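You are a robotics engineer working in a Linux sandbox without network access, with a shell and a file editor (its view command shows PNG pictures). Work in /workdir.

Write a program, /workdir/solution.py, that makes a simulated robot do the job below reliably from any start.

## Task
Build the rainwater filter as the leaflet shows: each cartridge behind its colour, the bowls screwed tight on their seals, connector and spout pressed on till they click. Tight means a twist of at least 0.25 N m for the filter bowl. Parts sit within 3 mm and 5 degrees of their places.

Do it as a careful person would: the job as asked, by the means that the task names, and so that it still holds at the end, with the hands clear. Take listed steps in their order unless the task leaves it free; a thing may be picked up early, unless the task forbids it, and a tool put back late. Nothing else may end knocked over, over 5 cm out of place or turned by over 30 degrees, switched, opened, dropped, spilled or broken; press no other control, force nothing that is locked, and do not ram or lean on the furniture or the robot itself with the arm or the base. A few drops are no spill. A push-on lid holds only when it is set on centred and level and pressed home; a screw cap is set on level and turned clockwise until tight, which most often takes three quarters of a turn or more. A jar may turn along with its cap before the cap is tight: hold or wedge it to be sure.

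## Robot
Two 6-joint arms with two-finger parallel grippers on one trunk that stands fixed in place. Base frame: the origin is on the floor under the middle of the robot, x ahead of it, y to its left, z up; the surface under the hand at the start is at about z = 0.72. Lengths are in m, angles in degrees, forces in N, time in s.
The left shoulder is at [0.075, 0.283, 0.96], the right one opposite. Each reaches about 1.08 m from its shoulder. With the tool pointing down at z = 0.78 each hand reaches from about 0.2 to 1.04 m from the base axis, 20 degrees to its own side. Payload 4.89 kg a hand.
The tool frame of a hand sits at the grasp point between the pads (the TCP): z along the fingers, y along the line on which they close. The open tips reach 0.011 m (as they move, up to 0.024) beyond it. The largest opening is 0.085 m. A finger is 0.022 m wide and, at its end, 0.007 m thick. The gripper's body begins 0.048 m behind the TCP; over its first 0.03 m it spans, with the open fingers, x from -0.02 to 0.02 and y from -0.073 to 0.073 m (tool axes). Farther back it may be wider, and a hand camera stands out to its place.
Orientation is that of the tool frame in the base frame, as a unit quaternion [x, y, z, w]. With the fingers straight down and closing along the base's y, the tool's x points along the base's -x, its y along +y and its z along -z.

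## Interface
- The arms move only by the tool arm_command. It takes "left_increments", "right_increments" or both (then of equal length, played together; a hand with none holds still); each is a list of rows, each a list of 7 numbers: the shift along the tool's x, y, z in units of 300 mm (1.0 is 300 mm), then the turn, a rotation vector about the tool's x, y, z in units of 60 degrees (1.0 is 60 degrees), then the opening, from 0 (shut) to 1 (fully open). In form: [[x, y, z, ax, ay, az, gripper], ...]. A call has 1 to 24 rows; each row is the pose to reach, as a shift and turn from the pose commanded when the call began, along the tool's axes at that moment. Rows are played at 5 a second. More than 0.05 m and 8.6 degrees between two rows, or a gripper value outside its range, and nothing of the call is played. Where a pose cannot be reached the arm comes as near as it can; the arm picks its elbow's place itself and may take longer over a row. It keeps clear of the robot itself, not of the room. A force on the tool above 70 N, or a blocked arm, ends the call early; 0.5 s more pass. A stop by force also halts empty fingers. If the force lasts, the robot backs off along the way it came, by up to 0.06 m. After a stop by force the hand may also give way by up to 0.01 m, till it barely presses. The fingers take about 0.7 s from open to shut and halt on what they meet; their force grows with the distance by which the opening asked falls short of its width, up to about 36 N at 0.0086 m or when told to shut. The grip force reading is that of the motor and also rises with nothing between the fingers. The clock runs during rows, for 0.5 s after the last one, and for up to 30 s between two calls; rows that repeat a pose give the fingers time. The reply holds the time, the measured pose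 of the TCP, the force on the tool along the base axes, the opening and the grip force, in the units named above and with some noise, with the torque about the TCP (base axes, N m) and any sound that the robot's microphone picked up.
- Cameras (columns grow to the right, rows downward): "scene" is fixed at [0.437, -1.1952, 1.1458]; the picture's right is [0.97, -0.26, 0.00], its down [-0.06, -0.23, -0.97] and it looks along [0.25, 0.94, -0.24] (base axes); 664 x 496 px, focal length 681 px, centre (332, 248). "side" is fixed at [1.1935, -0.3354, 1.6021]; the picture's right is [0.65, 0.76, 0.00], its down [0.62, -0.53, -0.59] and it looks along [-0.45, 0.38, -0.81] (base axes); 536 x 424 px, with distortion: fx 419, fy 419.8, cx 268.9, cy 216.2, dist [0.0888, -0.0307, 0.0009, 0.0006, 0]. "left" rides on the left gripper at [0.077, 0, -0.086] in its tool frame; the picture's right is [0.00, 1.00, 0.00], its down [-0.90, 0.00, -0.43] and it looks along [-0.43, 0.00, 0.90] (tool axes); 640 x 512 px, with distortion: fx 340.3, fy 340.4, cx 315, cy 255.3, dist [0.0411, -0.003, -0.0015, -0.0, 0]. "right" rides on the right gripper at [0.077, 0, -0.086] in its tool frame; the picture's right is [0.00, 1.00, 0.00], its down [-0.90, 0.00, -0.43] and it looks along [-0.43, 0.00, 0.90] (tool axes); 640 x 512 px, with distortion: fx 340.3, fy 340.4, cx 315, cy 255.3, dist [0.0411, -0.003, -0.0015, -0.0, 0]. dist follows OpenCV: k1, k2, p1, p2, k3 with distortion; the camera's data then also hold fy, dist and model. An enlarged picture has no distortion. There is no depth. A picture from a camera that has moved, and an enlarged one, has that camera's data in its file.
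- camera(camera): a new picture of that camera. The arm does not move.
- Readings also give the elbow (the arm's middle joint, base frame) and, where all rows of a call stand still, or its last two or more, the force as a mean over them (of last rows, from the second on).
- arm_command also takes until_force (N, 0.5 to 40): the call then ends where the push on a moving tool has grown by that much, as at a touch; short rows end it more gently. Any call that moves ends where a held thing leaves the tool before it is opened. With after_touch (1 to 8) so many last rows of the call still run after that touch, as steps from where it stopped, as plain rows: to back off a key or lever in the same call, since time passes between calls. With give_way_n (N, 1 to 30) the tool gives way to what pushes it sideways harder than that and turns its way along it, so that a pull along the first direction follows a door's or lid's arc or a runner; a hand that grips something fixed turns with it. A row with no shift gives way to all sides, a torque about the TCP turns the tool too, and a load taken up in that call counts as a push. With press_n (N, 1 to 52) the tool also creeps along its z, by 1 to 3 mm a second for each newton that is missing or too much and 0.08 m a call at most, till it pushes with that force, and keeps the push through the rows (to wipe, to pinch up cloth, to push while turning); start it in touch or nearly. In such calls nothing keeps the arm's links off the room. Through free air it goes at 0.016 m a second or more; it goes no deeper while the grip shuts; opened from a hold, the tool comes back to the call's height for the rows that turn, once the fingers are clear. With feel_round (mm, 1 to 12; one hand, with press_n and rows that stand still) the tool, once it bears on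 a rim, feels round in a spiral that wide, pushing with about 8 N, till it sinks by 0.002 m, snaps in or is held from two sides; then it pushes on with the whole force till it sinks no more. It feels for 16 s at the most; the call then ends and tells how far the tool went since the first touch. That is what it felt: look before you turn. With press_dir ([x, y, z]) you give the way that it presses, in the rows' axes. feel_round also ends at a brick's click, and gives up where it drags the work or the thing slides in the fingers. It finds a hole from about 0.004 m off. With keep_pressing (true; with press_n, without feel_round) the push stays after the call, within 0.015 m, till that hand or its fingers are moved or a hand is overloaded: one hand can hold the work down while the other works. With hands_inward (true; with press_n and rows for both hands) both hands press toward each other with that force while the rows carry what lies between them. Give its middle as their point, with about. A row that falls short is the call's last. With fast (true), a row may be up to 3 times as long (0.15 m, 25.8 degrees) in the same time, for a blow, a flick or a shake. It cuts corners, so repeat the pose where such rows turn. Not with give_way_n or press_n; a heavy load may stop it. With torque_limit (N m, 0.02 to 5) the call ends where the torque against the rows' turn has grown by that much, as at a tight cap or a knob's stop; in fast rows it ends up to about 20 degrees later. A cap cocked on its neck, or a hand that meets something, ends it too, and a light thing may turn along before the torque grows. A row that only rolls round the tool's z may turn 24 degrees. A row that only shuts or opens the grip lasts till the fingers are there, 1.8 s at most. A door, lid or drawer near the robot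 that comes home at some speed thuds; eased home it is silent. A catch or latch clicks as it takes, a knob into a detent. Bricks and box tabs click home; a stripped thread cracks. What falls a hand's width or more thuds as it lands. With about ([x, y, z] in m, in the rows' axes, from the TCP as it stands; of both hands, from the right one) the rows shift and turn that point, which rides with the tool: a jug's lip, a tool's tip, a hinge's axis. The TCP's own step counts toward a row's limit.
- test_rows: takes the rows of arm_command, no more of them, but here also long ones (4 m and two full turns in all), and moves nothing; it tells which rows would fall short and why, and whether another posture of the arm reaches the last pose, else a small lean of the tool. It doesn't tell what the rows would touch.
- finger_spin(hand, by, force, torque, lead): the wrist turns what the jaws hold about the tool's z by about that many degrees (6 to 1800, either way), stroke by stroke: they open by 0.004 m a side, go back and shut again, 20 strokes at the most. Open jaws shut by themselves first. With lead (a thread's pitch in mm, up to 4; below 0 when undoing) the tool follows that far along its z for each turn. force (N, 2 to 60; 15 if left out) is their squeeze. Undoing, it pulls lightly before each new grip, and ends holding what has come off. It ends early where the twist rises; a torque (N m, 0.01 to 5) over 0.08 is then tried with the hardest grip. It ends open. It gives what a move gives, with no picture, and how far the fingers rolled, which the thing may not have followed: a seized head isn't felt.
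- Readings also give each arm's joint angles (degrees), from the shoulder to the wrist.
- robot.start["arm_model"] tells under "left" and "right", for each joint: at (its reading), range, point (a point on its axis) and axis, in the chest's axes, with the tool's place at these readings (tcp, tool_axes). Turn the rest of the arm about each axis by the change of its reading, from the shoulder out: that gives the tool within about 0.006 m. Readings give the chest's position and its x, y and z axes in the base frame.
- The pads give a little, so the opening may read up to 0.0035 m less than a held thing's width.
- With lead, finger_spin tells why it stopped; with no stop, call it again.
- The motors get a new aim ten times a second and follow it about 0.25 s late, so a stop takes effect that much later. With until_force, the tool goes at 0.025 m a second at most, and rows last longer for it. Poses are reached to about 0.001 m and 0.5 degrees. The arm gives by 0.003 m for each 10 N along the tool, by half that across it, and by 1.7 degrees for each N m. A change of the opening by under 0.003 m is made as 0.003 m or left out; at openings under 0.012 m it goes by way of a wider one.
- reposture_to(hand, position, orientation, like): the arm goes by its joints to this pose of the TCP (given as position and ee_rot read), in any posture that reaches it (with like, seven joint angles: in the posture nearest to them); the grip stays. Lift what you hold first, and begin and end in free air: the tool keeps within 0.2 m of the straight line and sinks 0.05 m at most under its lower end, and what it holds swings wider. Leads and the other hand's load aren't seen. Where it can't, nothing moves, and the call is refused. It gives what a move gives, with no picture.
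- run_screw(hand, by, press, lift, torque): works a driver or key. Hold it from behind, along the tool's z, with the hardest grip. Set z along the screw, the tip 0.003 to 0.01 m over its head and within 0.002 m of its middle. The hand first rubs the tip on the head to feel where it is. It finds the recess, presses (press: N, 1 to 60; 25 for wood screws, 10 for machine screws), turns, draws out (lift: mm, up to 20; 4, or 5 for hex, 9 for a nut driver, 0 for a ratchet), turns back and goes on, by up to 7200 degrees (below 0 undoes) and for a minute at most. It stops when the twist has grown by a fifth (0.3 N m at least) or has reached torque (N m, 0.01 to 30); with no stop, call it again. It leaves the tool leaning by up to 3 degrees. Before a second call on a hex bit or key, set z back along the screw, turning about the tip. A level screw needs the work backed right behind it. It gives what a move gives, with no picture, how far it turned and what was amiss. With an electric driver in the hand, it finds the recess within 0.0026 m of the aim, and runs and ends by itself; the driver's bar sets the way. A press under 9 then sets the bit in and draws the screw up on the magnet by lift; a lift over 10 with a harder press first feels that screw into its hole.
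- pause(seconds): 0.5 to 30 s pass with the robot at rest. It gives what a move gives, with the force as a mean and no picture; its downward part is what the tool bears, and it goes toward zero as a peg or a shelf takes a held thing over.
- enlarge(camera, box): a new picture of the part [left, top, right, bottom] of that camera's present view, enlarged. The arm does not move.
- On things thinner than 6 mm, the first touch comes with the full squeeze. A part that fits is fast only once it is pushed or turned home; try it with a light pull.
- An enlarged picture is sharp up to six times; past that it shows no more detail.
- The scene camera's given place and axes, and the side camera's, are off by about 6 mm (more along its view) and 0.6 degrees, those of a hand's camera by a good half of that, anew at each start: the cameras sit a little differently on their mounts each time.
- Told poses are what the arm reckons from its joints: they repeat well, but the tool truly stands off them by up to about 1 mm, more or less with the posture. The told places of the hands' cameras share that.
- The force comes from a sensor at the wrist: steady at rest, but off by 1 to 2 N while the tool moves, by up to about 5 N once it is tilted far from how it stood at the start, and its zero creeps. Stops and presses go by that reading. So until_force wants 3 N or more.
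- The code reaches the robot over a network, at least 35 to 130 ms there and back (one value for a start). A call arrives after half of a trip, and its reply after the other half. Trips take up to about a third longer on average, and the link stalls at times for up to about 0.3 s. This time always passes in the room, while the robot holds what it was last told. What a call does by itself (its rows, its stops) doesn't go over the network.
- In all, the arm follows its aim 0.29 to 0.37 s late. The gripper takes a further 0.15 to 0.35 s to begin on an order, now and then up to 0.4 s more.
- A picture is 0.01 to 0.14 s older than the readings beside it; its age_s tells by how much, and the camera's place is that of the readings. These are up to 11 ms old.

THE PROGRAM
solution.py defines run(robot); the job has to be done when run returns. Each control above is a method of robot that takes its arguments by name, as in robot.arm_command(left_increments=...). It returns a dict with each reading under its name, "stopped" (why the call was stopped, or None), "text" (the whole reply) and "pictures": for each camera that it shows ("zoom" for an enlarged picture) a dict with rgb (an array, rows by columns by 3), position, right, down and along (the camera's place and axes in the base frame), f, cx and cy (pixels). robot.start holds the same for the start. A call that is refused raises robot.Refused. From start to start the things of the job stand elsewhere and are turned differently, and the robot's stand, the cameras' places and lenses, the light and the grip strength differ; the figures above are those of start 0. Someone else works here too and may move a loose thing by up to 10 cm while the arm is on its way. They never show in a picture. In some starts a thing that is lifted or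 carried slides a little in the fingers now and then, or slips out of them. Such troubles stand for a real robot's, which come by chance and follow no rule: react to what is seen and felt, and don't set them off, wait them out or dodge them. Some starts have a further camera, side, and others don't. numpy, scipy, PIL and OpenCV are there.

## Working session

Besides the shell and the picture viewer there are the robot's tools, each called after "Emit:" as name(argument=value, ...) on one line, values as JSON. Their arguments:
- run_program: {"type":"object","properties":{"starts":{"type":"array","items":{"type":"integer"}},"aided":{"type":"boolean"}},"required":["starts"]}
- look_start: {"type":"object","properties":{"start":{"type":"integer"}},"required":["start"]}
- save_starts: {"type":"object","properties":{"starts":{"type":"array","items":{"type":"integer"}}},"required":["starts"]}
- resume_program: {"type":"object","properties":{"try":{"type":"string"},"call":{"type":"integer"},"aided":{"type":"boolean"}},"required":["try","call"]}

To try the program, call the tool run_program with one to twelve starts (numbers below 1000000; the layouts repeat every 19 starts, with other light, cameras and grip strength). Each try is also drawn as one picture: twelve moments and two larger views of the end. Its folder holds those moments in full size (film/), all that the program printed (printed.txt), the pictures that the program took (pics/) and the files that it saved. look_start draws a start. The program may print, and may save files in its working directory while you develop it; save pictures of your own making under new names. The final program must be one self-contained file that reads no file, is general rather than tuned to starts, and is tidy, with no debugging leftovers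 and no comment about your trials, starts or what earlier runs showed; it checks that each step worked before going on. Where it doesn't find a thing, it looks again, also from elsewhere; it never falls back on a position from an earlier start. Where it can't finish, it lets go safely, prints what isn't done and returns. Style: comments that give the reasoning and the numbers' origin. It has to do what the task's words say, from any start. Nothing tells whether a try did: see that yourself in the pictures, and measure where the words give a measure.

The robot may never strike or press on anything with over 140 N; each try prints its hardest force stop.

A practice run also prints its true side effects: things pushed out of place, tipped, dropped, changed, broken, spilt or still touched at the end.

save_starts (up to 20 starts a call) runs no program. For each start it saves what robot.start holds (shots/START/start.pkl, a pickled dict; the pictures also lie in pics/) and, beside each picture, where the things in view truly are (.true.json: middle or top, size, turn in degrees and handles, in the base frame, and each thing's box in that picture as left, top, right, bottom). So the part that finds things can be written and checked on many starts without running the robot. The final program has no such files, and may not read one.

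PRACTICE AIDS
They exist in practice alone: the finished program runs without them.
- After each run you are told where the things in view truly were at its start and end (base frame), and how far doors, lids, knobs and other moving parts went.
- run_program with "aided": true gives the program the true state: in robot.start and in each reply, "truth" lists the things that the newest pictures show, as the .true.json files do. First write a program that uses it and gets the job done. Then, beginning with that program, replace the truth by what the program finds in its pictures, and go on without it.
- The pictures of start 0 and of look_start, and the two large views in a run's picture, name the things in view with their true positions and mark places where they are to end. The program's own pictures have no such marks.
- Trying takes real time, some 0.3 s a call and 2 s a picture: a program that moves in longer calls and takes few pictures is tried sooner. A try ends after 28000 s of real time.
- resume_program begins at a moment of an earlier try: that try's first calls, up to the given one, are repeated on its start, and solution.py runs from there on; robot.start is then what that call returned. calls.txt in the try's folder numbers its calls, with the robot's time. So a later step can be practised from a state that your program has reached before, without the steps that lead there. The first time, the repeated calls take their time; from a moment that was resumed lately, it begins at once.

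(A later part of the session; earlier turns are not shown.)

View /tmp/b308b.png

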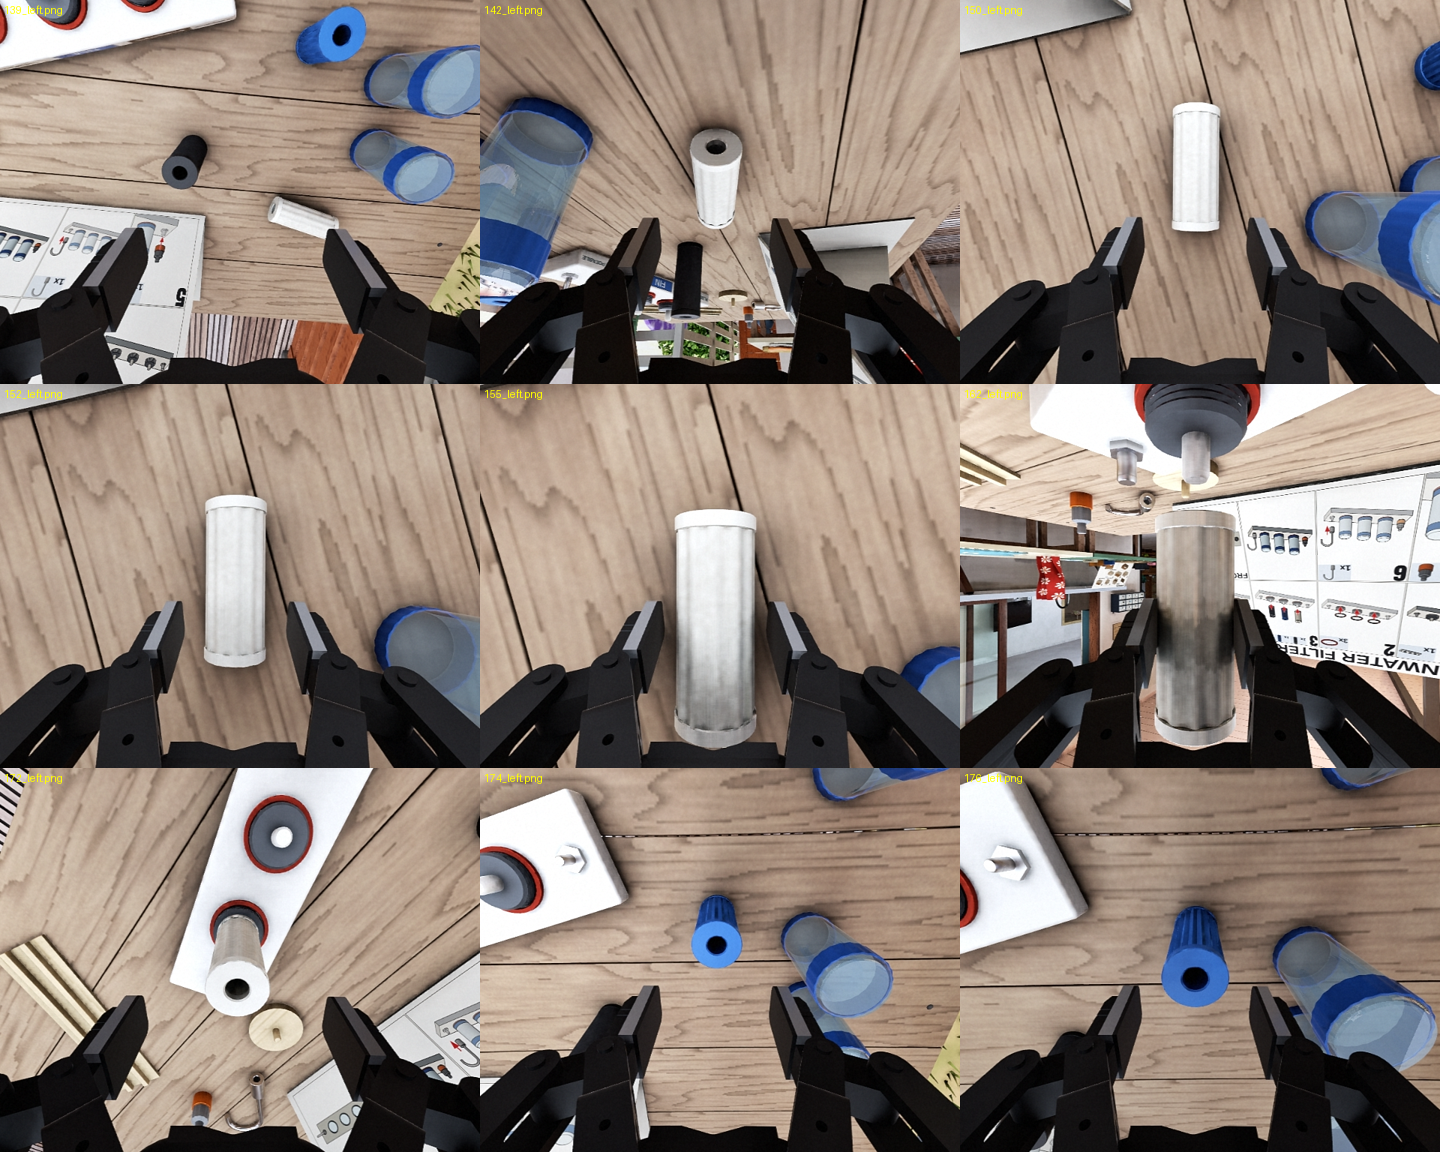

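```bash
cd /workdir && sed -n 1,30p solution.py; sed -n 125,198p solution.py; sed -n 858,884p solution.py; sed -n 975,1172p solution.py
```

```text
"""Builds the rainwater filter in the leaflet's order: seals, cartridges, bowls, hose connector, spout.

A part is found by its colours and measured by laying its model's edges onto the hand camera's pictures. It is carried
on a way that is checked against all that is known of the table, and is put on by touch. Each step is checked before
the next begins, and whatever has slipped or been moved is sought again.

Lengths are in m, angles in degrees, forces in N. A pose is a 4 x 4 matrix in the robot's base frame. A part's own
frame has its origin in the middle of its underside and z along its axis; the spout's arch points along its x, and so
does the filter base from its inlet to its outlet.

Figures for the robot (row limits, lags, accuracy, forces) come from its description. Sizes, seats and colours are those
of the kit, measured on its parts. Where anything stands, and how it is turned, is always taken from the pictures.
"""
import functools
import itertools
from collections import namedtuple
from contextlib import suppress

import cv2
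import numpy as np
from scipy.optimize import least_squares
from scipy.spatial import ConvexHull
from scipy.spatial.transform import Rotation

MM = 0.001
EX, EY, EZ = np.eye(3)
HANDS = ("left", "right")
TABLE = 0.72  # the height of the table top, from the task


    return np.array(list(itertools.product(*axes)), float)


# ---------------------------------------------------------------------------------------------
# An arm's reach
# ---------------------------------------------------------------------------------------------

class Linkage:
    """Closed-form kinematics of one arm, elbow up, with its measures taken from robot.start["arm_model"].

    Its six angles are: the heading of the arm's plane, the upper arm from the vertical, the elbow's
    bend, the pitch of the last but one axis, the tool's lean out of the plane, and the tool's roll.
    """

    # The joints' ranges, as told with the arm's model, less a margin. A straight elbow cannot yield, and with
    # the tool square to the arm's plane the wrist spins wildly, so both are kept well away.
    LOW = np.array([-160, -60, 14, -60, -66, -171])
    HIGH = np.array([160, 105, 150, 110, 66, 171])

    def __init__(self, model, chest):
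        points = np.array(model["point"]) + chest
        across = np.array(model["axis"][1])
        in_plane = lambda v: np.linalg.norm(v - (v @ across) * across)
        self.foot = points[0]
        self.upper, self.fore = in_plane(points[3] - points[1]), in_plane(points[4] - points[3])
        self.offset = (points[5] - self.foot) @ across
        tcp, tool_z = np.array(model["tcp"]) + chest, np.array(model["tool_axes"][2])
        fifth = unit(np.array(model["axis"][5]))
        self.wrist, self.tool = abs((tcp - points[5]) @ fifth), (tcp - points[5]) @ tool_z

    @staticmethod
    def _plane(angle):
        """The level directions along and across the arm's plane."""
        zero = np.zeros_like(angle)
        return np.stack([np.cos(angle), np.sin(angle), zero], -1), np.stack([-np.sin(angle), np.cos(angle), zero], -1)

    def angles(self, T):
        """Angles for tool poses; out of reach the elbow's bend comes out as 0."""
        x, z = T[..., :3, 0], T[..., :3, 2]
        centre = T[..., :3, 3] - self.tool * z - self.foot
        distance = np.hypot(centre[..., 0], centre[..., 1])
        plane = np.radians(heading(centre)) - np.arcsin(np.clip(self.offset / distance, -1, 1))
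        out, across = self._plane(plane)
        fifth = unit(np.cross(z, across))
        joint = centre - self.wrist * fifth
        ahead, up = (joint * out).sum(-1), joint[..., 2]
        cosine = (ahead ** 2 + up ** 2 - self.upper ** 2 - self.fore ** 2) / (2 * self.upper * self.fore)
        bend = np.arccos(np.clip(cosine, -1, 1))
        shoulder = np.arctan2(ahead, up) - np.arctan2(self.fore * np.sin(bend), self.upper + self.fore * np.cos(bend))
        pitch = np.arctan2(fifth[..., 2], (fifth * out).sum(-1))
        lean = np.arcsin(np.clip((z * across).sum(-1), -1, 1))
        roll = np.arctan2((np.cross(-fifth, x) * z).sum(-1), (-fifth * x).sum(-1))
        return np.degrees(np.stack([plane, shoulder, bend, pitch, lean, roll], -1))

    def joints(self, q):
        """Shoulder, elbow, the wrist's three joints and the tool pose for angles."""
        plane, shoulder, bend, pitch = (np.radians(q[..., i])[..., None] for i in range(4))
        out, across = self._plane(plane[..., 0])
        elbow = self.foot + self.upper * (np.sin(shoulder) * out + np.cos(shoulder) * EZ)
        first = elbow + self.fore * (np.sin(shoulder + bend) * out + np.cos(shoulder + bend) * EZ)
        second = first + self.offset * across
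        centre = second + self.wrist * (np.cos(pitch) * out + np.sin(pitch) * EZ)
        axes = spin(EZ, q[..., 0]) @ spin(EY, -q[..., 3]) @ spin(EX, q[..., 4]) @ pointing(0, 0) @ spin(EZ, q[..., 5])
        places = np.stack([np.broadcast_to(self.foot, elbow.shape), elbow, first, second, centre], -2)
        return places, pose(centre + self.tool * axes[..., 2], axes)

    def slack(self, T):
        """Degrees left to the nearest limit; negative for a pose out of reach."""
        q = self.angles(T)
        return np.minimum(q - self.LOW, self.HIGH - q).min(-1)


# ---------------------------------------------------------------------------------------------
# Solids: everything is made of boxes and cylinders, for seeing and for keeping clear alike
class Hand:
    """Rows are relative to the commanded pose, which no reply tells: aim keeps track of it."""

    def __init__(self, robot, side):
        self.robot, self.side, self.reply = robot, side, robot.start
        self.arm = Linkage(robot.start["arm_model"][side], np.array(robot.start["chest position"]))
        self.aim, self.opening = self.measured, self.width
        # Drawn in, high up and turned outward, an arm is out of the other's way. It turns forward before
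        # it reaches out, where it would otherwise sweep too far to the side.
        outward = np.sign(self.arm.foot[1])
        planes = outward * np.maximum([30, 4], outward * self.arm.angles(self.aim)[0])
        places = self.arm.foot + spin(EZ, planes) @ [0.33, self.arm.offset, 0.19]
        self.parked, self.ready = pose(places, pointing(planes, 10))
        self.mount = inverse(self.measured) @ View(robot.start["pictures"][side]).T
        self.fix, self.tint = np.eye(4), None  # the mount's correction and the wood's tint, once calibrated
        self.load, self.hold = None, None  # the thing in the fingers, and its pose in the tool's frame
        self.rests = 0  # how often the arm has come to rest since its aim was last lost
        self.sounds = ""  # what the microphone has picked up

    def reading(self, name):
        return np.array(self.reply[f"{self.side}_{name}"])

    @property
    def measured(self):
        return pose(self.reading("position"), Rotation.from_quat(self.reading("ee_rot")).as_matrix())

    @property
# ---------------------------------------------------------------------------------------------

AMPLE = 0.02  # clearances are not measured beyond this


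class Body:
    """Points on something that moves, each with the margin that it needs, grouped in cells for a quick first check."""

    def __init__(self, points, margins):
        cells, index = np.unique(np.round(points / 0.025), axis=0, return_inverse=True)
        self.points, self.margins, self.centres, self.index = points, margins, cells * 0.025, index.ravel()

    def clearance(self, T, scene, bare=False):
        """How far it stays from a scene at a pose: beyond its margins, or bare."""
        close = scene.distances(carry(T, self.centres)) < 0.03 + AMPLE  # half a cell's diagonal and the largest margin
        near = close.any(0)[self.index]
        distances = scene[close.any(1)].distances(carry(T, self.points[near])) - (0 if bare else self.margins[near])
        return distances.min(initial=AMPLE)


@functools.cache
def hand_body(millimetres):
    """The gripper at an opening, with its camera. The fingertips may come to 0.5 mm of things, its back to 8 mm."""
    camera = join(box([30, 104], [-20, 20], [-122, -97], "hand"), box([68, 104], [-20, 20], [-97, -76], "hand"))
    shape = join(gripper_shape(millimetres * MM), camera)
    fine, coarse = shape.skin(4 * MM), shape.skin(9 * MM)
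    points = np.r_[fine[fine[:, 2] > -0.015], coarse[coarse[:, 2] <= -0.015]]
    behind_tips = (tip_reach(millimetres * MM) - points[:, 2]) / MM
    return Body(points, np.interp(behind_tips, [0, 20, 70, 120], [0.5, 1.5, 4, 8]) * MM)


@functools.cache
def part_body(kind):
    points = SHAPES[kind].skin(6 * MM)
    return Body(points, np.full(len(points), MM))


class Room:
    """What one hand has to keep clear of. A railing, 0.3 m higher than the table, runs 0.15 m or more beyond the things
    on the left, with a tall post on it beside the table. So the arm keeps within that distance of the ground that it
    knows, except to the right, and except over the railing's height where it is drawn in to its shoulder."""

    def __init__(self, hand, scene, ground):
        right = unit(np.cross(ground.mean(0), EZ))
        self.hand, self.scene = hand, scene
        self.fence = ConvexHull(np.r_[ground, ground + 0.4 * right][:, :2]).equations

    def clearance(self, poses, opening, load=None, leeway=0):
        """For each pose how far the arm, the hand and a load (its kind and hold) stay from things, beyond their
        margins. Leeway moves the bound on the left outward."""
        arm, body = self.hand.arm, hand_body(round(opening / MM))
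        poses = np.reshape(poses, (-1, 4, 4))
        places = arm.joints(arm.angles(poses))[0]
        # Balls of 70 mm cover the forearm and the wrist's housings.
        forearm = places[:, 1:2] + np.array([[0.4], [0.6], [0.8]]) * (places[:, 2:3] - places[:, 1:2])
        balls = np.concatenate([places[:, 2:], forearm, backed(poses, 0.18)[:, None, :3, 3]], axis=1)
        result = self.scene.distances(balls.reshape(-1, 3)).min(0).reshape(len(poses), -1).min(1) - 0.07
        # The way to the railing, less the forearm's radius for the balls and a cell's for the hand.
        points = np.concatenate([balls, carry(poses, body.centres)], axis=1)
        allowed = np.repeat([0.095, 0.13], [balls.shape[1], len(body.centres)]) + leeway
        inside = allowed - (points[..., :2] @ self.fence[:, :2].T + self.fence[:, 2]).max(-1)
        reach = np.linalg.norm((points - arm.foot)[..., :2], axis=-1)
        drawn_in = np.minimum(points[..., 2] - TABLE - 0.33, 0.45 - reach)
        result = np.minimum(result, np.maximum(inside, drawn_in).min(1))
        for i, T in enumerate(poses):
            carried = part_body(load[0]).clearance(T @ load[1], self.scene) if load else AMPLE
            result[i] = min(result[i], body.clearance(T, self.scene), carried)
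        return result

    def raised(self, T, height):
        """The pose at no less than this height if it can be, drawn in or pushed out as far as reach demands."""
        outward = unit((T[:3, 3] - self.hand.arm.foot) * [1, 1, 0])
        distances = np.array(sorted(np.arange(-0.2, 0.1, 0.01), key=abs))
        poses = shifted(T, distances[:, None] * outward + max(0, height - T[2, 3]) * EZ)
        return next(iter(poses[(self.hand.arm.slack(poses) > 2) & (height > T[2, 3])]), T)

    def route(self, goal, opening, load, lowest):
        """The lowest clear way, as legs: up, across by the joints (which keeps within their ranges) and down."""
        arm, start = self.hand.arm, self.hand.aim

        def across(A, B):
            a, b = arm.angles(A), arm.angles(B)
            path = arm.joints(a + np.linspace(0, 1, 900)[:, None] * (b - a))[1]
            return np.r_[A[None], path[1:-1], B[None]]

        ends = self.clearance([start, goal], opening, load) - MM
        for detour, height in itertools.product((False, True), np.arange(lowest, TABLE + 0.5, 0.04)):
            A, B = self.raised(start, height), self.raised(goal, height)
            stops = [A, self.raised(self.hand.ready, height), B] if detour else [A, B]
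            legs = [straight(start, A), *map(across, stops, stops[1:]), straight(B, goal)]
            samples = [paced(leg, 0.015, 5) for leg in legs]
            # The arm cuts corners, so it needs room; near its ends, and straight over them, the way may be tight.
            slopes = np.repeat([0.02, *[0.12] * (len(legs) - 2), 0.02], [len(leg) for leg in samples])
            samples = np.concatenate(samples)
            funnels = [min(end, 0) + slopes * gap(T, samples)[0] for end, T in zip(ends, (start, goal))]
            needed = np.minimum(0.75 * AMPLE, np.min(funnels, axis=0))
            order = np.argsort(np.arange(len(samples)) % 7, kind="stable")  # a way that is blocked then fails early
            if arm.slack(samples).min() > min(0, arm.slack(start)) - 2 and all(
                    self.clearance(samples[i], opening, load, 1.5 * AMPLE)[0] >= needed[i] for i in order):
                return [leg for leg in legs if max(gap(leg[0], leg[-1]) / np.array([MM / 5, 0.1])) > 1] or legs[:1]
        raise Trouble("there is no clear way")


# ---------------------------------------------------------------------------------------------
# Ways to take hold of a part
# ---------------------------------------------------------------------------------------------

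# The tool's pose in the part's frame; the fingers' distance on the part and before; how much deeper than planned
# they may go if nothing stops them; and a cost, on a scale of degrees.
Grip = namedtuple("Grip", "T width opening spare cost")
ROUND = np.arange(0, 360, 15)


def grips_at(place, width, opening, azimuths, leans, bites, cost=0):
    """Grips on a round piece that runs along the place's z. A bite is how far the tips reach past the place; a shallow
    one holds less well and costs more. Width, opening and bites are in mm."""
    return [Grip(backed(place @ pose(rotation=pointing(azimuth, lean)), tip_reach(width * MM) - bite * MM),
                 width * MM, opening * MM, min(bites[0] - bite, 2.5) * MM, cost + 1.5 * (bites[0] - bite))
            for azimuth, lean, bite in itertools.product(azimuths, leans, bites)]


@functools.cache
def grips(kind):
    """Widths are the part's own. The opening leaves 4 to 8 mm a side, which is ample for a part measured to 1 mm."""
    slight, steep = (0, 8, -8, 16, -16, 24, -24, 32, -32), (45, -45, -60, -75, -90)

    def at(height):
        return pose([0, 0, height * MM])

    def across(height, width):
        """A round part that has fallen over can also be taken across its body, in order to lay it another way."""
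        return grips_at(at(height), width, width + 14, ROUND, (90, -90, 65, -65, 115, -115), (7,), 40)

    if kind == "seal":
        # By its wall, so that it stays round; flat pads on the curved wall stand 7 mm apart, 26.3 mm from its middle.
        # The wall is low: a leaning pad has to reach deep, or one of its corners would miss it.
        walls = turn(EZ, ROUND) @ pose([0, 26.3 * MM, 2.3 * MM])
        return [grip for wall in walls for lean in slight[:7] for grip in
                grips_at(wall, 7, 15, (0, 180), [lean], (4, 1.6) if abs(lean) < 10 else (4,), 2 * abs(lean))]
    if kind == "bowl":
        # By the band round its top, or from the side just under that.
        return (grips_at(at(107), 58, 72, ROUND, slight, (9,)) + grips_at(at(90), 56, 72, ROUND, steep, (9,), 10)
                + across(35, 56))
    if kind == "connector":
        # By the barb, with the tips just over the nut: that shoulder then takes the push, which friction would not.
        return (grips_at(at(48), 12, 28, ROUND, slight, (6, 4, 2))
                + grips_at(at(53.5), 12, 28, ROUND, steep + (55, -55), (7,), 20) + across(12, 30))
    if kind == "spout":
        # From above with the arch between the fingers, or from the side as it lies. The arch hides the socket from a
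        # camera on its side. Grips on the socket or the arch, or leaning in from beyond the socket, only serve
        # to pull it out of a tight or far spot.
        sides = [side + off for side in (90, 270) for off in (0, -12, 12, -24, 24)]
        leans, beyond = (35, 45, 55, 75, 90, *steep[1:]), (105, -105, 120, -120)
        # Flat pads on the arch stand 11 mm apart, 26 mm from its middle. It lies with a slope of 4 degrees, and so
        # low that the fingers have to come square to the table.
        bends = pose(np.array([27.6, 0, 100.2]) * MM) @ turn(EY, (30, 60, 90, 120, 150)) @ pose(-26 * MM * EX)
        arch = [(side, pose(T[:3, 3], spin(EX, -4 * side) @ T[:3, :3])) for side in (-1, 1) for T in bends]
        return ([grip for height in (72, 78, 84) for azimuth in (0, 180)
                 for grip in grips_at(at(height), 9, 24, [azimuth], slight, (9,), azimuth / 12)]
                + [grip for height in (42, 47, 53, 62, 72, 82, 92)
                   for grip in grips_at(at(height), 9, 22, sides, leans, (7, 4, 1.5), height / 10)]
                + [grip for height in (53, 72, 92)
                   for grip in grips_at(at(height), 9, 15, sides, (90, -90), (4, 1.5), 20)]
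                + grips_at(at(16), 22, 36, sides, (75, 90, -75, -90), (7, 4), 20)
                + [grip for height, width in ((16, 22), (53, 9), (72, 9), (88, 9))
                   for grip in grips_at(at(height), width, width + 13, (90, 270), beyond, (4, 1.5), 60)]
                + [grip for side, place in arch for lean in (90, -90)
                   for grip in grips_at(place, 11, 22, [-side * lean], [lean], (5, 3.5), 60)])
    # A cartridge is taken near its top, so that the camera sees its lower end and the peg.
    return (grips_at(at(86), 39, 56, ROUND, slight, (13,)) + grips_at(at(75), 39, 56, ROUND, steep, (11,), 10)
            + across(50, 39))


@functools.cache
def usable(kind, index, pressed):
    """Whether the shut hand meets the part with its pads alone; for a push, also whether it catches on the
    part within 12 mm of sliding, as the pads' friction may not carry the 24 N that a push fit can take."""
    grip = grips(kind)[index]
    body = hand_body(round(grip.width / MM) + 2)
    return body.clearance(grip.T, SHAPES[kind], bare=True) > -0.3 * MM and (
        not pressed or body.clearance(shifted(grip.T, -0.012 * EZ), SHAPES[kind], bare=True) < -0.5 * MM)


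# ---------------------------------------------------------------------------------------------
# What is known of the table, and how it is kept up to date
# ---------------------------------------------------------------------------------------------

# Large and plain things come first, since what has been found explains away its share of the pictures.
INVENTORY = ("base", "leaflet", "seal", "seal", "seal", "rest", "bowl", "bowl", "bowl",
             "blue cartridge", "black cartridge", "white cartridge", "connector", "stand", "spout")
AIDS = ("leaflet", "rest", "stand")  # these only matter as obstacles
# Heights (mm) at which a thing may stand level: first as it is set out, then on the table, the base or its place.
LEVELS = {"seal": (13, 0, 29.5), "bowl": (0, 29, 44), "connector": (0, 29, 46), "spout": (12, 0, 29, 36.5),
          **{f"{colour} cartridge": (0, 29, 48) for colour in ("white", "blue", "black")}}
# A rating is about the share of a thing's edges that show, lessened where its colours don't. Shade and mirroring
# blot out many, and the wood's grain matches a few: so a third is asked to find a thing, and less to keep it.
FOUND, GONE = 0.34, 0.22
```

```bash
cd /workdir && sed -n 1255,1300p solution.py; sed -n 1343,1384p solution.py; sed -n 1425,1456p solution.py; sed -n 1526,1724p solution.py
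```

```text
    _, quality, T = max(results, key=lambda result: result[0])
    return T, quality * np.sqrt(agreement(shape.at(T), others, views)[0])


class Bench:
    """The two hands and all things on the table."""

    def __init__(self, robot):
        self.hands = [Hand(robot, side) for side in HANDS]
        self.hand = None  # the one at work; the other is parked
        self.things = [Thing(kind) for kind in INVENTORY]
        self.base, self.stand = self.things[0], self.things[-2]
        self.starts = np.array([hand.aim[:3, 3] for hand in self.hands])
        self.ground = np.zeros((0, 3))  # corners of the area where things were seen: there the table is sure to be

    def able(self):
        """The hands whose cameras can be trusted, the one at work first."""
        return sorted((hand for hand in self.hands if hand.tint is not None), key=lambda hand: hand is not self.hand)

    def scene(self, *without):
        """The things whose places are sure; what sits on the base is as sure as the base."""
        known = (thing for thing in self.things if (thing if thing.seat is None else self.base).sure)
        return join(SHAPES["seal"][:0], *(thing.shape for thing in known if thing not in without))

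    def laden(self, thing):
        """A thing's shape in its own frame; that of the base includes what sits on it."""
        seated = (part for part in self.things if part.seat is not None and thing is self.base)
        return join(SHAPES[thing.kind], *(SHAPES[part.kind].at(part.seat) for part in seated))

    def room(self, hand, *without):
        feet = np.array([each.arm.foot for each in self.hands])
        x, y, z = feet[0] / MM
        # The table, the robot's cross-beam 160 mm under its shoulders, the shoulders and the other arm.
        solids = [box([-2000, 2000], [-2000, 2000], [600, TABLE / MM], "wood"),
                  box([x - 120, x + 120], [-y - 140, y + 140], [z - 220, z - 160], "hand"),
                  *(rod(foot / MM - 160 * EZ, foot / MM + 70 * EZ, 150, "hand") for foot in feet)]
        for other in self.hands:
            if other is not hand:
                waiting = other.aim if self.hand in (None, hand) else other.parked
                joints = np.r_[other.arm.joints(other.arm.angles(waiting))[0], [waiting[:3, 3]]] / MM
                solids += [rod(a, b, 170, "hand") for a, b in zip(joints, joints[1:])]
        # What could not be found again still counts as an obstacle where it was last seen.
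        solids += [self.laden(thing).at(thing.T) for thing in self.things
                   if not (thing.sure or thing.missed or thing.T is None or thing in without)]
        return Room(hand, join(self.scene(hand.load, *without), *solids), np.r_[self.ground, self.starts, feet])

    # Finding things

    def survey(self):
        """Each hand calibrates its camera over the spot where it started; those pictures also show the table."""
        self.hand = self.hands[1]
        spots = 0.8 * self.starts + 0.2 * self.starts[::-1]
        views = [view for hand, spot in zip(self.hands, spots) for view in self.adjust(hand, spot)]
        middle = self.starts.mean(0) * [1, 1, 0]
        middle += 0.15 * unit(middle) + TABLE * EZ
        across = np.cross(EZ, unit(middle * [1, 1, 0]))
        *plain, spout = self.things

        def all_found():
            return all([thing.sure or self.find(thing, views, middle, 0.7) for thing in plain])

        offsets = [-0.25, 0.25, 0, -0.4, 0.4]  # for further looks along the table, from 0.5 m
        while not all_found() and offsets:
            with suppress(Trouble):
                views.append(self.look(middle + offsets.pop(0) * across, 0.5))
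        # Chrome is hard to make out from afar: the spout is sought from close by, beginning at its stand.
        spout.T = pose(self.stand.middle if self.stand.sure else middle)
        spout.lose()

    def adjust(self, hand, spot):
        """Calibrates a hand's camera and gives the pictures. Rolls and leans of the tool make a fault
        in the camera's mount show as a shift of the grain."""
        views = []
        for roll, lean, height in ((-85, 0, 0.3), (0, 0, 0.3), (85, 0, 0.3),
                                   (30, 25, 0.3), (-30, -15, 0.38), (0, 15, 0.46)):
            low = pose([*spot[:2], TABLE], pointing(heading(spot) + roll, lean))
            with suppress(Trouble):
                self.travel(hand, self.room(hand).raised(low, TABLE + height), 0.085)
                views.append(hand.snap())
        fix, tint, matches = calibrate(views, spot + 0.08 * unit(spot * [1, 1, 0]))
        if matches < 100:
            print(f"the {hand.side} camera could not be calibrated, so that hand rests")
            return []
        hand.fix, hand.tint = fix, tint
        for view in views:
            view.balance(tint)
        return views

                self.ground = ground[ConvexHull(ground[:, :2]).vertices]
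                return True
        return False

    def seek(self, thing):
        """Looks for a thing round where it was last, from more and more sides, then farther off."""
        middle = np.r_[self.ground, self.starts].mean(0)
        centre = (middle if thing.T is None else thing.T[:3, 3]) * [1, 1, 0] + TABLE * EZ
        bearing, views = heading(centre), []
        # Even the first looks cover 0.2 m round the spot, twice what someone may have moved it.
        for turned, distance, share in ((-45, 0.3, 0), (45, 0.3, 0), (0, 0.4, 0), (90, 0.3, 0), (-90, 0.3, 0),
                                        (0, 0.55, 0.5), (0, 0.6, 1)):
            place = centre + share * (middle - centre) * [1, 1, 0]
            views.append(self.look(place, distance, bearing + turned))
            least = FOUND + 0.05 * max(0, 5 - len(views))  # a doubtful match is worth another look
            if len(views) > 1 and self.find(thing, views, place, distance - 0.1, len(views) > 2, least):
                return
        raise Trouble(f"the {thing.kind} is not to be seen")

    def catch_up(self):
        """Finds again whatever is no longer where it was."""
        for thing in self.things:
            if thing.missed:
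                try:
                    self.seek(thing)
                except Trouble as trouble:
                    print(trouble)
                    thing.missed = False

    # Measuring things

    def update(self, thing, T):
ATTEMPTS = 15  # moves and retries for one part; a spout in a tight spot takes five moves
MISHAPS = (Trouble, ValueError, ArithmeticError)  # the last two where a picture leaves a fit without data


def on_table(T):
    return Goal(T, None, "set", 0, 0.02)


def strain(arm, poses):
    """What poses (..., k) that follow each other cost: a leaning tool, a rolled wrist and joints near their limits."""
    slack = arm.slack(poses).min(-1)
    first = poses[..., 0, :, :]
    cost = 180 - tilt_of(first) + abs(arm.angles(first)[..., 5]) / 15 + 2 * np.maximum(10 - slack, 0)
    return np.where(slack > 0, cost, np.inf)


class Job(Bench):
    """The moves that build the filter."""

    def __init__(self, robot):
        super().__init__(robot)
        self.shunned = []  # tool poses at which something went wrong, so that a new attempt is a different one
        self.crowded = {}  # costs of poses that have been worked out for the move being planned

    def where(self, goal):
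        return goal.on.T @ goal.T if goal.on else goal.T

    def resting(self, goal):
        return shifted(self.where(goal), goal.release * EZ)

    # Planning

    def plan(self, part, start, goal, bound=np.inf):
        """The best hand and grip to bring a part from a pose to a goal, if one costs less than the bound."""
        table, end = grips(part.kind), self.where(goal)
        G = np.array([grip.T for grip in table])
        spins = turn(EZ, [0] if part.kind == "spout" else ROUND)
        picks, low, high = start @ G, goal.release, goal.entry + 0.02
        pressed = goal.way in PUSHED
        deepest = low - 8 * MM * pressed  # the fingers may slide that far under a push
        path = shifted(end, np.c_[[deepest, (low + high) / 2, high]] * EZ)
        if goal.way == "twist":
            path[1:] = start @ turn(EZ, wrap(heading(end[:3, 0]) - heading(start[:3, 0])) * np.array([0.35, 0.7]))
        # The tool's poses for every grip: on the way in and up, and for every spin on the way down and out.
        lifted = shifted(picks, 0.04 * (goal.way != "twist") * EZ)
        picks = np.stack([picks, backed(picks, NEAR / 2), backed(picks, NEAR), backed(picks, HOVER), lifted], -3)
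        away = backed((shifted(end, low * EZ) @ spins)[:, None] @ G, RETREAT)
        places = np.stack([(T @ spins)[:, None] @ G for T in path] + [away], -3)
        best = None
        for hand in self.able():
            whole, room = self.room(hand, part), self.room(hand, part)
            whole.scene = join(room.scene, SHAPES[part.kind].at(start))
            # Putting on needs more care than taking, and a change of hands takes time.
            costs = strain(hand.arm, picks) + 1.5 * strain(hand.arm, places) + [grip.cost for grip in table]
            costs = costs + 15 * (hand is not self.hand)
            for poses in (picks[..., 0, :, :], places[..., 0, :, :]):
                gaps = (gap(T, poses) for T in self.shunned)
                failures = sum((distance < 0.03) & (angle < 25) for distance, angle in gaps)
                costs = costs + np.where(failures < 3, 25 * failures, np.inf)

            def crowding(poses, grip, load, target):
                """The cost of passing close to things, or of not seeing the target."""
                around, opening = (room, grip.width + 2 * MM) if load else (whole, grip.opening)
                clear = around.clearance(poses[0], opening)[0]
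                if clear > 0:
                    clear = min(clear, around.clearance(poses[1:4], opening).min() + MM,
                                room.clearance(poses[0], grip.width)[0],
                                room.clearance(poses[2], grip.width, load if goal.way != "twist" else None)[0] + MM)
                if clear <= 0:
                    return np.inf
                eye = (poses[2] @ hand.mount)[:3, 3]
                hidden = room.scene.cast(eye, unit(target - eye)[None])[0][0] < np.linalg.norm(target - eye) - 0.025
                return 3 * max(0, 6 - clear / MM) + hidden * (60 if load and goal.way in ("slide", "press") else 10)

            for flat in np.argsort(costs, axis=None):
                s, g = divmod(flat, len(table))
                cost, grip = costs[s, g], table[g]
                if cost >= bound:
                    break
                if not usable(part.kind, g, pressed):
                    continue
                # Crowding is slow to work out, and many moves share one end: so it is remembered, and the known end
                # is counted first.
                ends = {}
                for poses, load, target in ((picks[g], None, picks[g, 0, :3, 3]),
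                                            (places[s, g], (part.kind, inverse(grip.T)), end[:3, 3])):
                    key = hand.side, part, grip.opening, bool(load), (poses[:2].round(4) + 0).tobytes()
                    ends[key] = poses, grip, load, target
                for key in sorted(ends, key=lambda key: key not in self.crowded):
                    if cost < bound and key not in self.crowded:
                        self.crowded[key] = crowding(*ends[key])
                    cost += self.crowded.get(key, 0)
                if cost < bound:
                    bound, best = cost, Plan(cost, part, start, goal, hand, grip, spins[s])
        return best

    def clearings(self, part, stance, headings):
        """Free places on the table for a part, 0.1 m apart, those nearest to it first."""
        ground, others = np.r_[self.ground, self.starts], self.scene(part)
        edges = ConvexHull(ground[:, :2]).equations
        spots = grid(*(np.arange(low, high, 0.04) for low, high in zip(ground.min(0)[:2], ground.max(0)[:2])), [0])
        poses = (pose(spots)[:, None] @ turn(EZ, headings) @ stance).reshape(-1, 4, 4)
        points, free = part_body(part.kind).centres, np.zeros((0, 4, 4))
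        for T in sorted(poses, key=lambda T: np.linalg.norm(T[:3, 3] - part.T[:3, 3])):
            placed, (distance, angle) = carry(T, points), gap(T, free)
            new = not ((distance < 0.1) & (angle < 20)).any()
            on_ground = (placed[:, :2] @ edges[:, :2].T + edges[:, 2]).max() < 0
            if new and on_ground and others.distances(placed).min() > 0.025:
                free = np.r_[free, T[None]]
                yield on_table(T)

    def waysides(self, part):
        """Where a part can be put in order to take a better hold of it, or to have it out of the way."""
        flat = lambda side, count: itertools.islice(self.clearings(part, lying(part.kind, side), ROUND[::2]), count)
        fallen = tilt_of(part.T) > 45
        if part.kind != "spout":
            return [*itertools.islice(self.clearings(part, raised_by(0), [0]), 16), *flat(1, 72 * fallen)]
        stand = [Goal(pose(0.012 * EZ) @ turn(EZ, angle), self.stand, "slide", 0, 0.018)
                 for angle in ROUND[::2] if self.stand.sure]
        return [*flat(np.sign(part.T[2, 1]), 160), *stand] if fallen else [*flat(1, 60), *flat(-1, 60), *stand]

    def choose(self, kind, goal):
        """The next move toward a goal: straight there if that can be done, else by way of another place."""
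        parts = [thing for thing in self.things if thing.kind == kind and thing.seat is None]
        if not any(part.sure for part in parts):
            self.seek(parts[0])
        parts = [part for part in parts if part.sure]
        self.crowded, best, bound = {}, None, np.inf
        finals = [(0, goal)]  # where the part may be put, each with the cost of what then remains to do
        if goal.way == "twist":
            # Most grips hide the spout's arch from the camera. So it is first stood on its outlet, facing any way
            # from which it can be twisted into place, and is looked at there.
            if gap(parts[0].T, self.where(goal))[0] < goal.entry - 4 * MM:
                self.read_heading(parts[0], goal)
                if best := self.plan(parts[0], parts[0].T, goal):
                    return best
            stops = {angle: goal._replace(T=goal.T @ turn(EZ, angle), way="slide") for angle in range(-120, 121, 20)}
            plans = {angle: self.plan(parts[0], self.resting(stop), goal) for angle, stop in stops.items()}
            finals = [(plan.cost + 15 * bool(angle) + abs(angle) / 4, stops[angle])
                      for angle, plan in plans.items() if plan]
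            finals.sort(key=lambda final: final[0])

        def cheapest(part, starts, targets, bound):
            """The best move to any of the targets, with the cost of all that follows it."""
            best = None
            for (remaining, target), start in itertools.product(targets, starts):
                if plan := remaining < bound and self.plan(part, start, target, bound - remaining):
                    best = plan._replace(cost=plan.cost + remaining)
                    bound = best.cost
            return best

        for part in parts:
            if not self.lying_on(part):
                best = cheapest(part, part.poses, finals, best.cost if best else np.inf) or best
        if best:
            return best
        for part in parts:
            if best := self.clear_round(part, self.lying_on(part)):
                return best
            stops, targets = self.waysides(part), finals
            for _ in range(3):  # backward from the goal: by way of one stop, then of two, then of three
                onward = []
                for stop in stops:
                    if second := cheapest(part, [self.resting(stop)], targets[:6], bound):
                        onward.append((second.cost, stop))
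                        best = cheapest(part, part.poses, onward[-1:], bound) or best
                        bound = best.cost if best else bound
                if best:
                    return best
                stops = [stop for stop in stops if not any(stop is other for _, other in onward)]
                targets = sorted(onward, key=lambda target: target[0])
        for part in parts:
            if best := self.clear_round(part, self.neighbours(part)):
                return best
            part.lose()  # perhaps it was seen wrongly
        raise Trouble("no hand can bring it there")

    def neighbours(self, part):
        """The loose parts that may be in the way of a hand at this one, the nearest first."""
        points = carry(part.T, part_body(part.kind).centres)
        distances = {thing: thing.shape.distances(points).min() for thing in self.things[1:]
                     if thing.sure and thing.seat is None and thing is not part and thing.kind not in AIDS}
        return sorted((thing for thing in distances if distances[thing] < 0.06), key=distances.get)

    def lying_on(self, part):
        """The loose parts that would be lifted along with this one."""
        points = carry(part.T, part_body(part.kind).points)
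        above = np.concatenate([points + height * EZ for height in (0.006, 0.012, 0.018)])
        return [thing for thing in self.neighbours(part)
                if thing.shape.distances(above).min() < min(-MM, thing.shape.distances(points - 0.006 * EZ).min())]

    def clear_round(self, part, things):
        """A move that takes one of the things well away from a part."""
        for thing in things:
            for stop in self.waysides(thing):
                far = SHAPES[thing.kind].at(self.where(stop)).distances(part.middle[None]).min() > 0.1
                if plan := far and self.plan(thing, thing.T, stop):
                    return plan
```

View /workdir/runs/031_start308/pics/000_side.png

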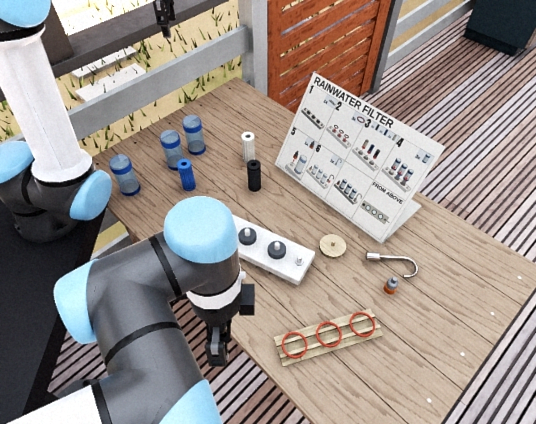

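View /workdir/runs/031_start308/pics/000_scene.png

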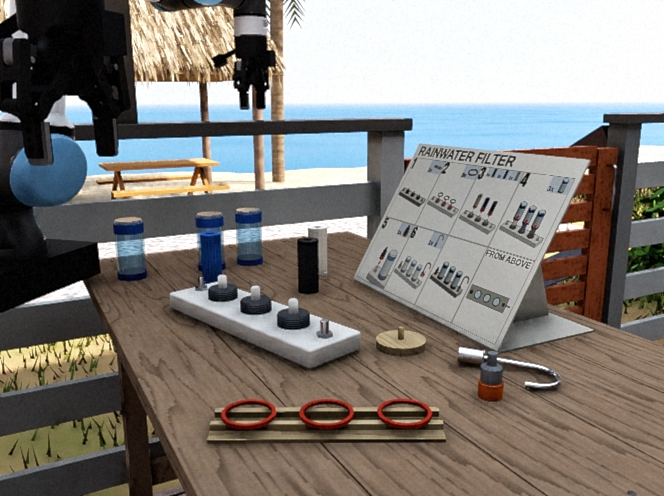

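```bash
cd /workdir && sed -n 1384,1428p solution.py; sed -n 1456,1490p solution.py; sed -n 473,523p solution.py; cat runs/031_start308/pics/000_side.json; echo; cat runs/031_start308/pics/000_scene.json; echo; ls shots | head -50; ls src; cat build.py
```

```text
    def guesses(self, thing, views, centre, radius, fallen):
        """Lists of poses worth fitting, one for each way of resting. The spout may stand on its stand, facing any way;
        the seal rest, of wood like the table, is likely to be under the row of seals."""
        shape, others, stand = self.laden(thing), self.scene(thing), self.stand
        if thing.kind == "spout" and stand.sure:
            upright = stand.T @ pose([0, 0, 0.012]) @ turn(EZ, np.arange(0, 360, 8))
            best = best_views("spout", upright[0], others, views)
            yield sorted(upright, key=lambda T: -resemblance(shape[STEM:].at(T), others, best, 3 * MM))[:2]
        seals = np.array([seal.T[:3, 3] for seal in self.things if seal.kind == "seal" and seal.sure])
        if thing.kind == "rest" and len(seals) == 3:
            row = max(itertools.combinations(seals, 2), key=lambda pair: np.linalg.norm(pair[0] - pair[1]))
            yield [pose([*seals.mean(0)[:2], TABLE], spin(EZ, heading(row[0] - row[1])))]
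        for ways in stances(thing.kind, 0 if thing.T is None else heading(thing.T[:3, 0]))[:None if fallen else 1]:
            yield [T for _, T in candidates(shape, ways, others, views, centre, radius)[:40]]

    def find(self, thing, views, centre, radius, fallen=False, least=FOUND):
        """Seeks a thing in pictures, among the things that are known."""
        kind, shape, others = thing.kind, self.laden(thing), self.scene(thing)
        twins = [other.T for other in self.things if other.sure and other is not thing and other.kind == kind]

        def possible(T, share, slack):
            """Whether it would touch the table or some other thing there, without being inside one."""
            points = carry(T, part_body(kind).points[:400])
            distances = np.minimum(others.distances(points).min(0, initial=1), points[:, 2] - TABLE)
            apart = all(gap(T, twin)[0] > 0.02 for twin in twins)
            return apart and distances.min() < slack and (distances < -3 * MM).mean() < share

        slack = 0.02 if kind == "seal" else 4 * MM  # a seal lies on the seal rest, which is only sought after it
        for guesses in self.guesses(thing, views, centre, radius, fallen):
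            results = []
            for T in [T for T in guesses if possible(T, 0.3, 0.02)][:8 if kind == "spout" else 3]:
                best = best_views(kind, T, others, views)
                T, rating = refine(kind, T, others, best, 0.012, shape)
                if rating > least and possible(T, 0.1, slack) and agreement(shape.at(T), others, best)[1] > 80:
                    results.append((rating, T, best))
            if results:
                _, T, best = max(results, key=lambda result: result[0])
                self.update(thing, T)
                thing.sure, thing.missed, thing.views = True, False, best[:2]
                ground = np.r_[self.ground, carry(T, part_body(kind).points)]
                self.ground = ground[ConvexHull(ground[:, :2]).vertices]
                return True
        return False

    def update(self, thing, T):
        thing.T = T
        for part in self.things:
            if part.seat is not None and thing is self.base:
                part.T = T @ part.seat

    def measure(self, thing, view):
        """Brings a thing's pose up to date, together with its last pictures if it has not moved since."""
        others = self.scene(thing)
        if agreement(thing.shape, others, [view])[1] < 6:  # it is hidden, so this picture tells nothing
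            return
        # A wide search may settle on a neighbouring edge, and a narrow one misses a shift: the better match wins.
        results = [refine(thing.kind, thing.T, others, [view], tolerance) for tolerance in (2 * MM, 6 * MM)]
        T, rating = max(results, key=lambda result: result[1])
        if rating < GONE:
            thing.lose()
            raise Trouble(f"the {thing.kind} is not where it was")
        still = gap(T, thing.T)[0] < 4 * MM
        thing.views = [old for old in thing.views[:2] if still and old.side == view.side]
        thing.views.insert(0, view)
        self.update(thing, refine(thing.kind, T, others, thing.views, 2 * MM)[0] if len(thing.views) > 1 else T)

    def review(self, view, *without):
        """Someone else may move things: those in plain view are checked."""
        for thing in self.things:
            if thing.sure and thing.seat is None and thing not in without:
                others, points = self.scene(thing), carry(thing.T, part_body(thing.kind).points[:200])
                in_view = showing(others, view, points).mean() > 0.8
                if in_view and refine(thing.kind, thing.T, others, [view], 5 * MM)[1] < GONE:
                    thing.lose()
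        if any(thing.missed for thing in self.things):
            raise Trouble("something has been moved")

    def read_labels(self):
        """The colours before the necks, from the inlet on. Seen from the labels' side the inlet is on the left."""


class View:
    """A picture with its camera (x to the right, y down, z ahead), its hand's side and the fingers that screen it."""

    def __init__(self, picture, side=None, screen=None):
        self.side, self.screen = side, screen
        self.colours = self.tones = None  # these are set by balance
        self.rgb = np.ascontiguousarray(picture["rgb"], np.uint8)
        self.size = np.array(self.rgb.shape[1::-1])
        axes = np.array([picture["right"], picture["down"], picture["along"]], float).T
        self.T = pose(picture["position"], Rotation.from_matrix(axes).as_matrix())
        self.focal = np.array([picture["f"], picture.get("fy", picture["f"])], float)
        self.centre = np.array([picture["cx"], picture["cy"]]) - 0.5  # told from the first pixel's corner
        self.dist = np.array(picture.get("dist", np.zeros(5)), float)

    @property
    def eye(self):
        return self.T[:3, 3]

    def project(self, points):
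        """Pixels of points; those behind the camera or far outside its field land outside the picture."""
        local = (points - self.eye) @ self.T[:3, :3]
        x, y = np.moveaxis(np.clip(local[..., :2] / np.maximum(local[..., 2:], 1e-6), -1.6, 1.6), -1, 0)
        k1, k2, p1, p2, k3 = self.dist
        r2 = x * x + y * y
        radial = 1 + r2 * (k1 + r2 * (k2 + r2 * k3))
        bent = np.stack([x * radial + 2 * p1 * x * y + p2 * (r2 + 2 * x * x),
                         y * radial + 2 * p2 * x * y + p1 * (r2 + 2 * y * y)], -1)
        return bent * self.focal + self.centre

    def rays(self, uv):
        """Unit directions of pixels (n, 2) in the camera's axes."""
        flat = cv2.undistortPoints(((uv - self.centre) / self.focal)[:, None], np.eye(3), self.dist)[:, 0]
        return unit(np.c_[flat, np.ones(len(flat))])

    def inside(self, uv, border=2):
        return ((uv >= border) & (uv <= self.size - 1 - border)).all(-1)

    def balance(self, tint):
        """Takes the colours relative to the table's wood, whose tint in this camera is about known."""
        small = cv2.resize(np.float32(self.rgb), None, fx=0.25, fy=0.25, interpolation=cv2.INTER_AREA)
        colours = logs(small).reshape(-1, 3)
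        # What is near that tint, and not dark, is taken for wood; the less of it there is, the less it counts.
        weights = np.exp(-((colours[:, 1:] - tint) ** 2).sum(1) / (2 * 0.03 ** 2)) * (colours[:, 0] > np.log(40)) + 1e-3
        share = weights.sum() / (weights.sum() + 200)
        tint = tint + share * (np.average(colours[:, 1:], 0, weights) - tint)
        wood = np.r_[np.average(colours[:, 0], 0, weights), tint]
        self.colours = logs(cv2.GaussianBlur(np.float32(self.rgb), (0, 0), 0.7)) - np.float32(wood)
        self.tones = tones(logs(self.rgb) - np.float32(wood))

{"position": [0.6321, -0.222, 1.6663], "right": [1.0, 0.0067, 0.0], "down": [0.0054, -0.8008, -0.5989], "along": [-0.004, 0.5989, -0.8008], "f": 404.9, "cx": 268.9, "cy": 216.2, "fy": 405.6, "dist": [0.0888, -0.0307, 0.0009, 0.0006, 0], "model": "radial", "age_s": 0.083}
{"position": [0.9637, -0.4632, 1.0654], "right": [0.9531, 0.3026, 0.0], "down": [0.0709, -0.2234, -0.9721], "along": [-0.2942, 0.9266, -0.2344], "f": 624.3, "cx": 332.0, "cy": 248.0, "age_s": 0.095}
0
1
10
1000
1001
11
12
13
14
15
16
17
18
19
2
20
22
3
31
35
38
4
5
50
54
6
7
8
9
__pycache__
a_head.py
b_arm.py
c_models.py
c_shapes.py
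collect.py
d_view.py
data.py
dev.py
e_see.py
exp_lib.py
f_search.py
g_hand.py
h_plan.py
i_bench.py
j_job.py
tools.py
z_dev.py
import sys
MODS=('a_head','b_arm','c_shapes','c_models','d_view','e_see','f_search','g_hand','h_plan','i_bench','j_job')
s=''.join(open(f'/workdir/src/{m}.py').read() for m in MODS)
if len(sys.argv)>1:
    s+='\n\nDEV_MODE=%r\n'%sys.argv[1:]+open('/workdir/src/z_dev.py').read()
if sys.argv[1:2]==['exp']: s+='\n'+open(sys.argv[2]).read()
compile(s,'s','exec'); open('/workdir/solution.py','w').write(s); print(s.count('\n'),'lines')
```

Emit:
save_starts(starts=[308])

```text
shots/308: start.pkl, pics/000_scene.true.json, pics/000_right.true.json, pics/000_left.true.json, pics/000_side.true.json
```

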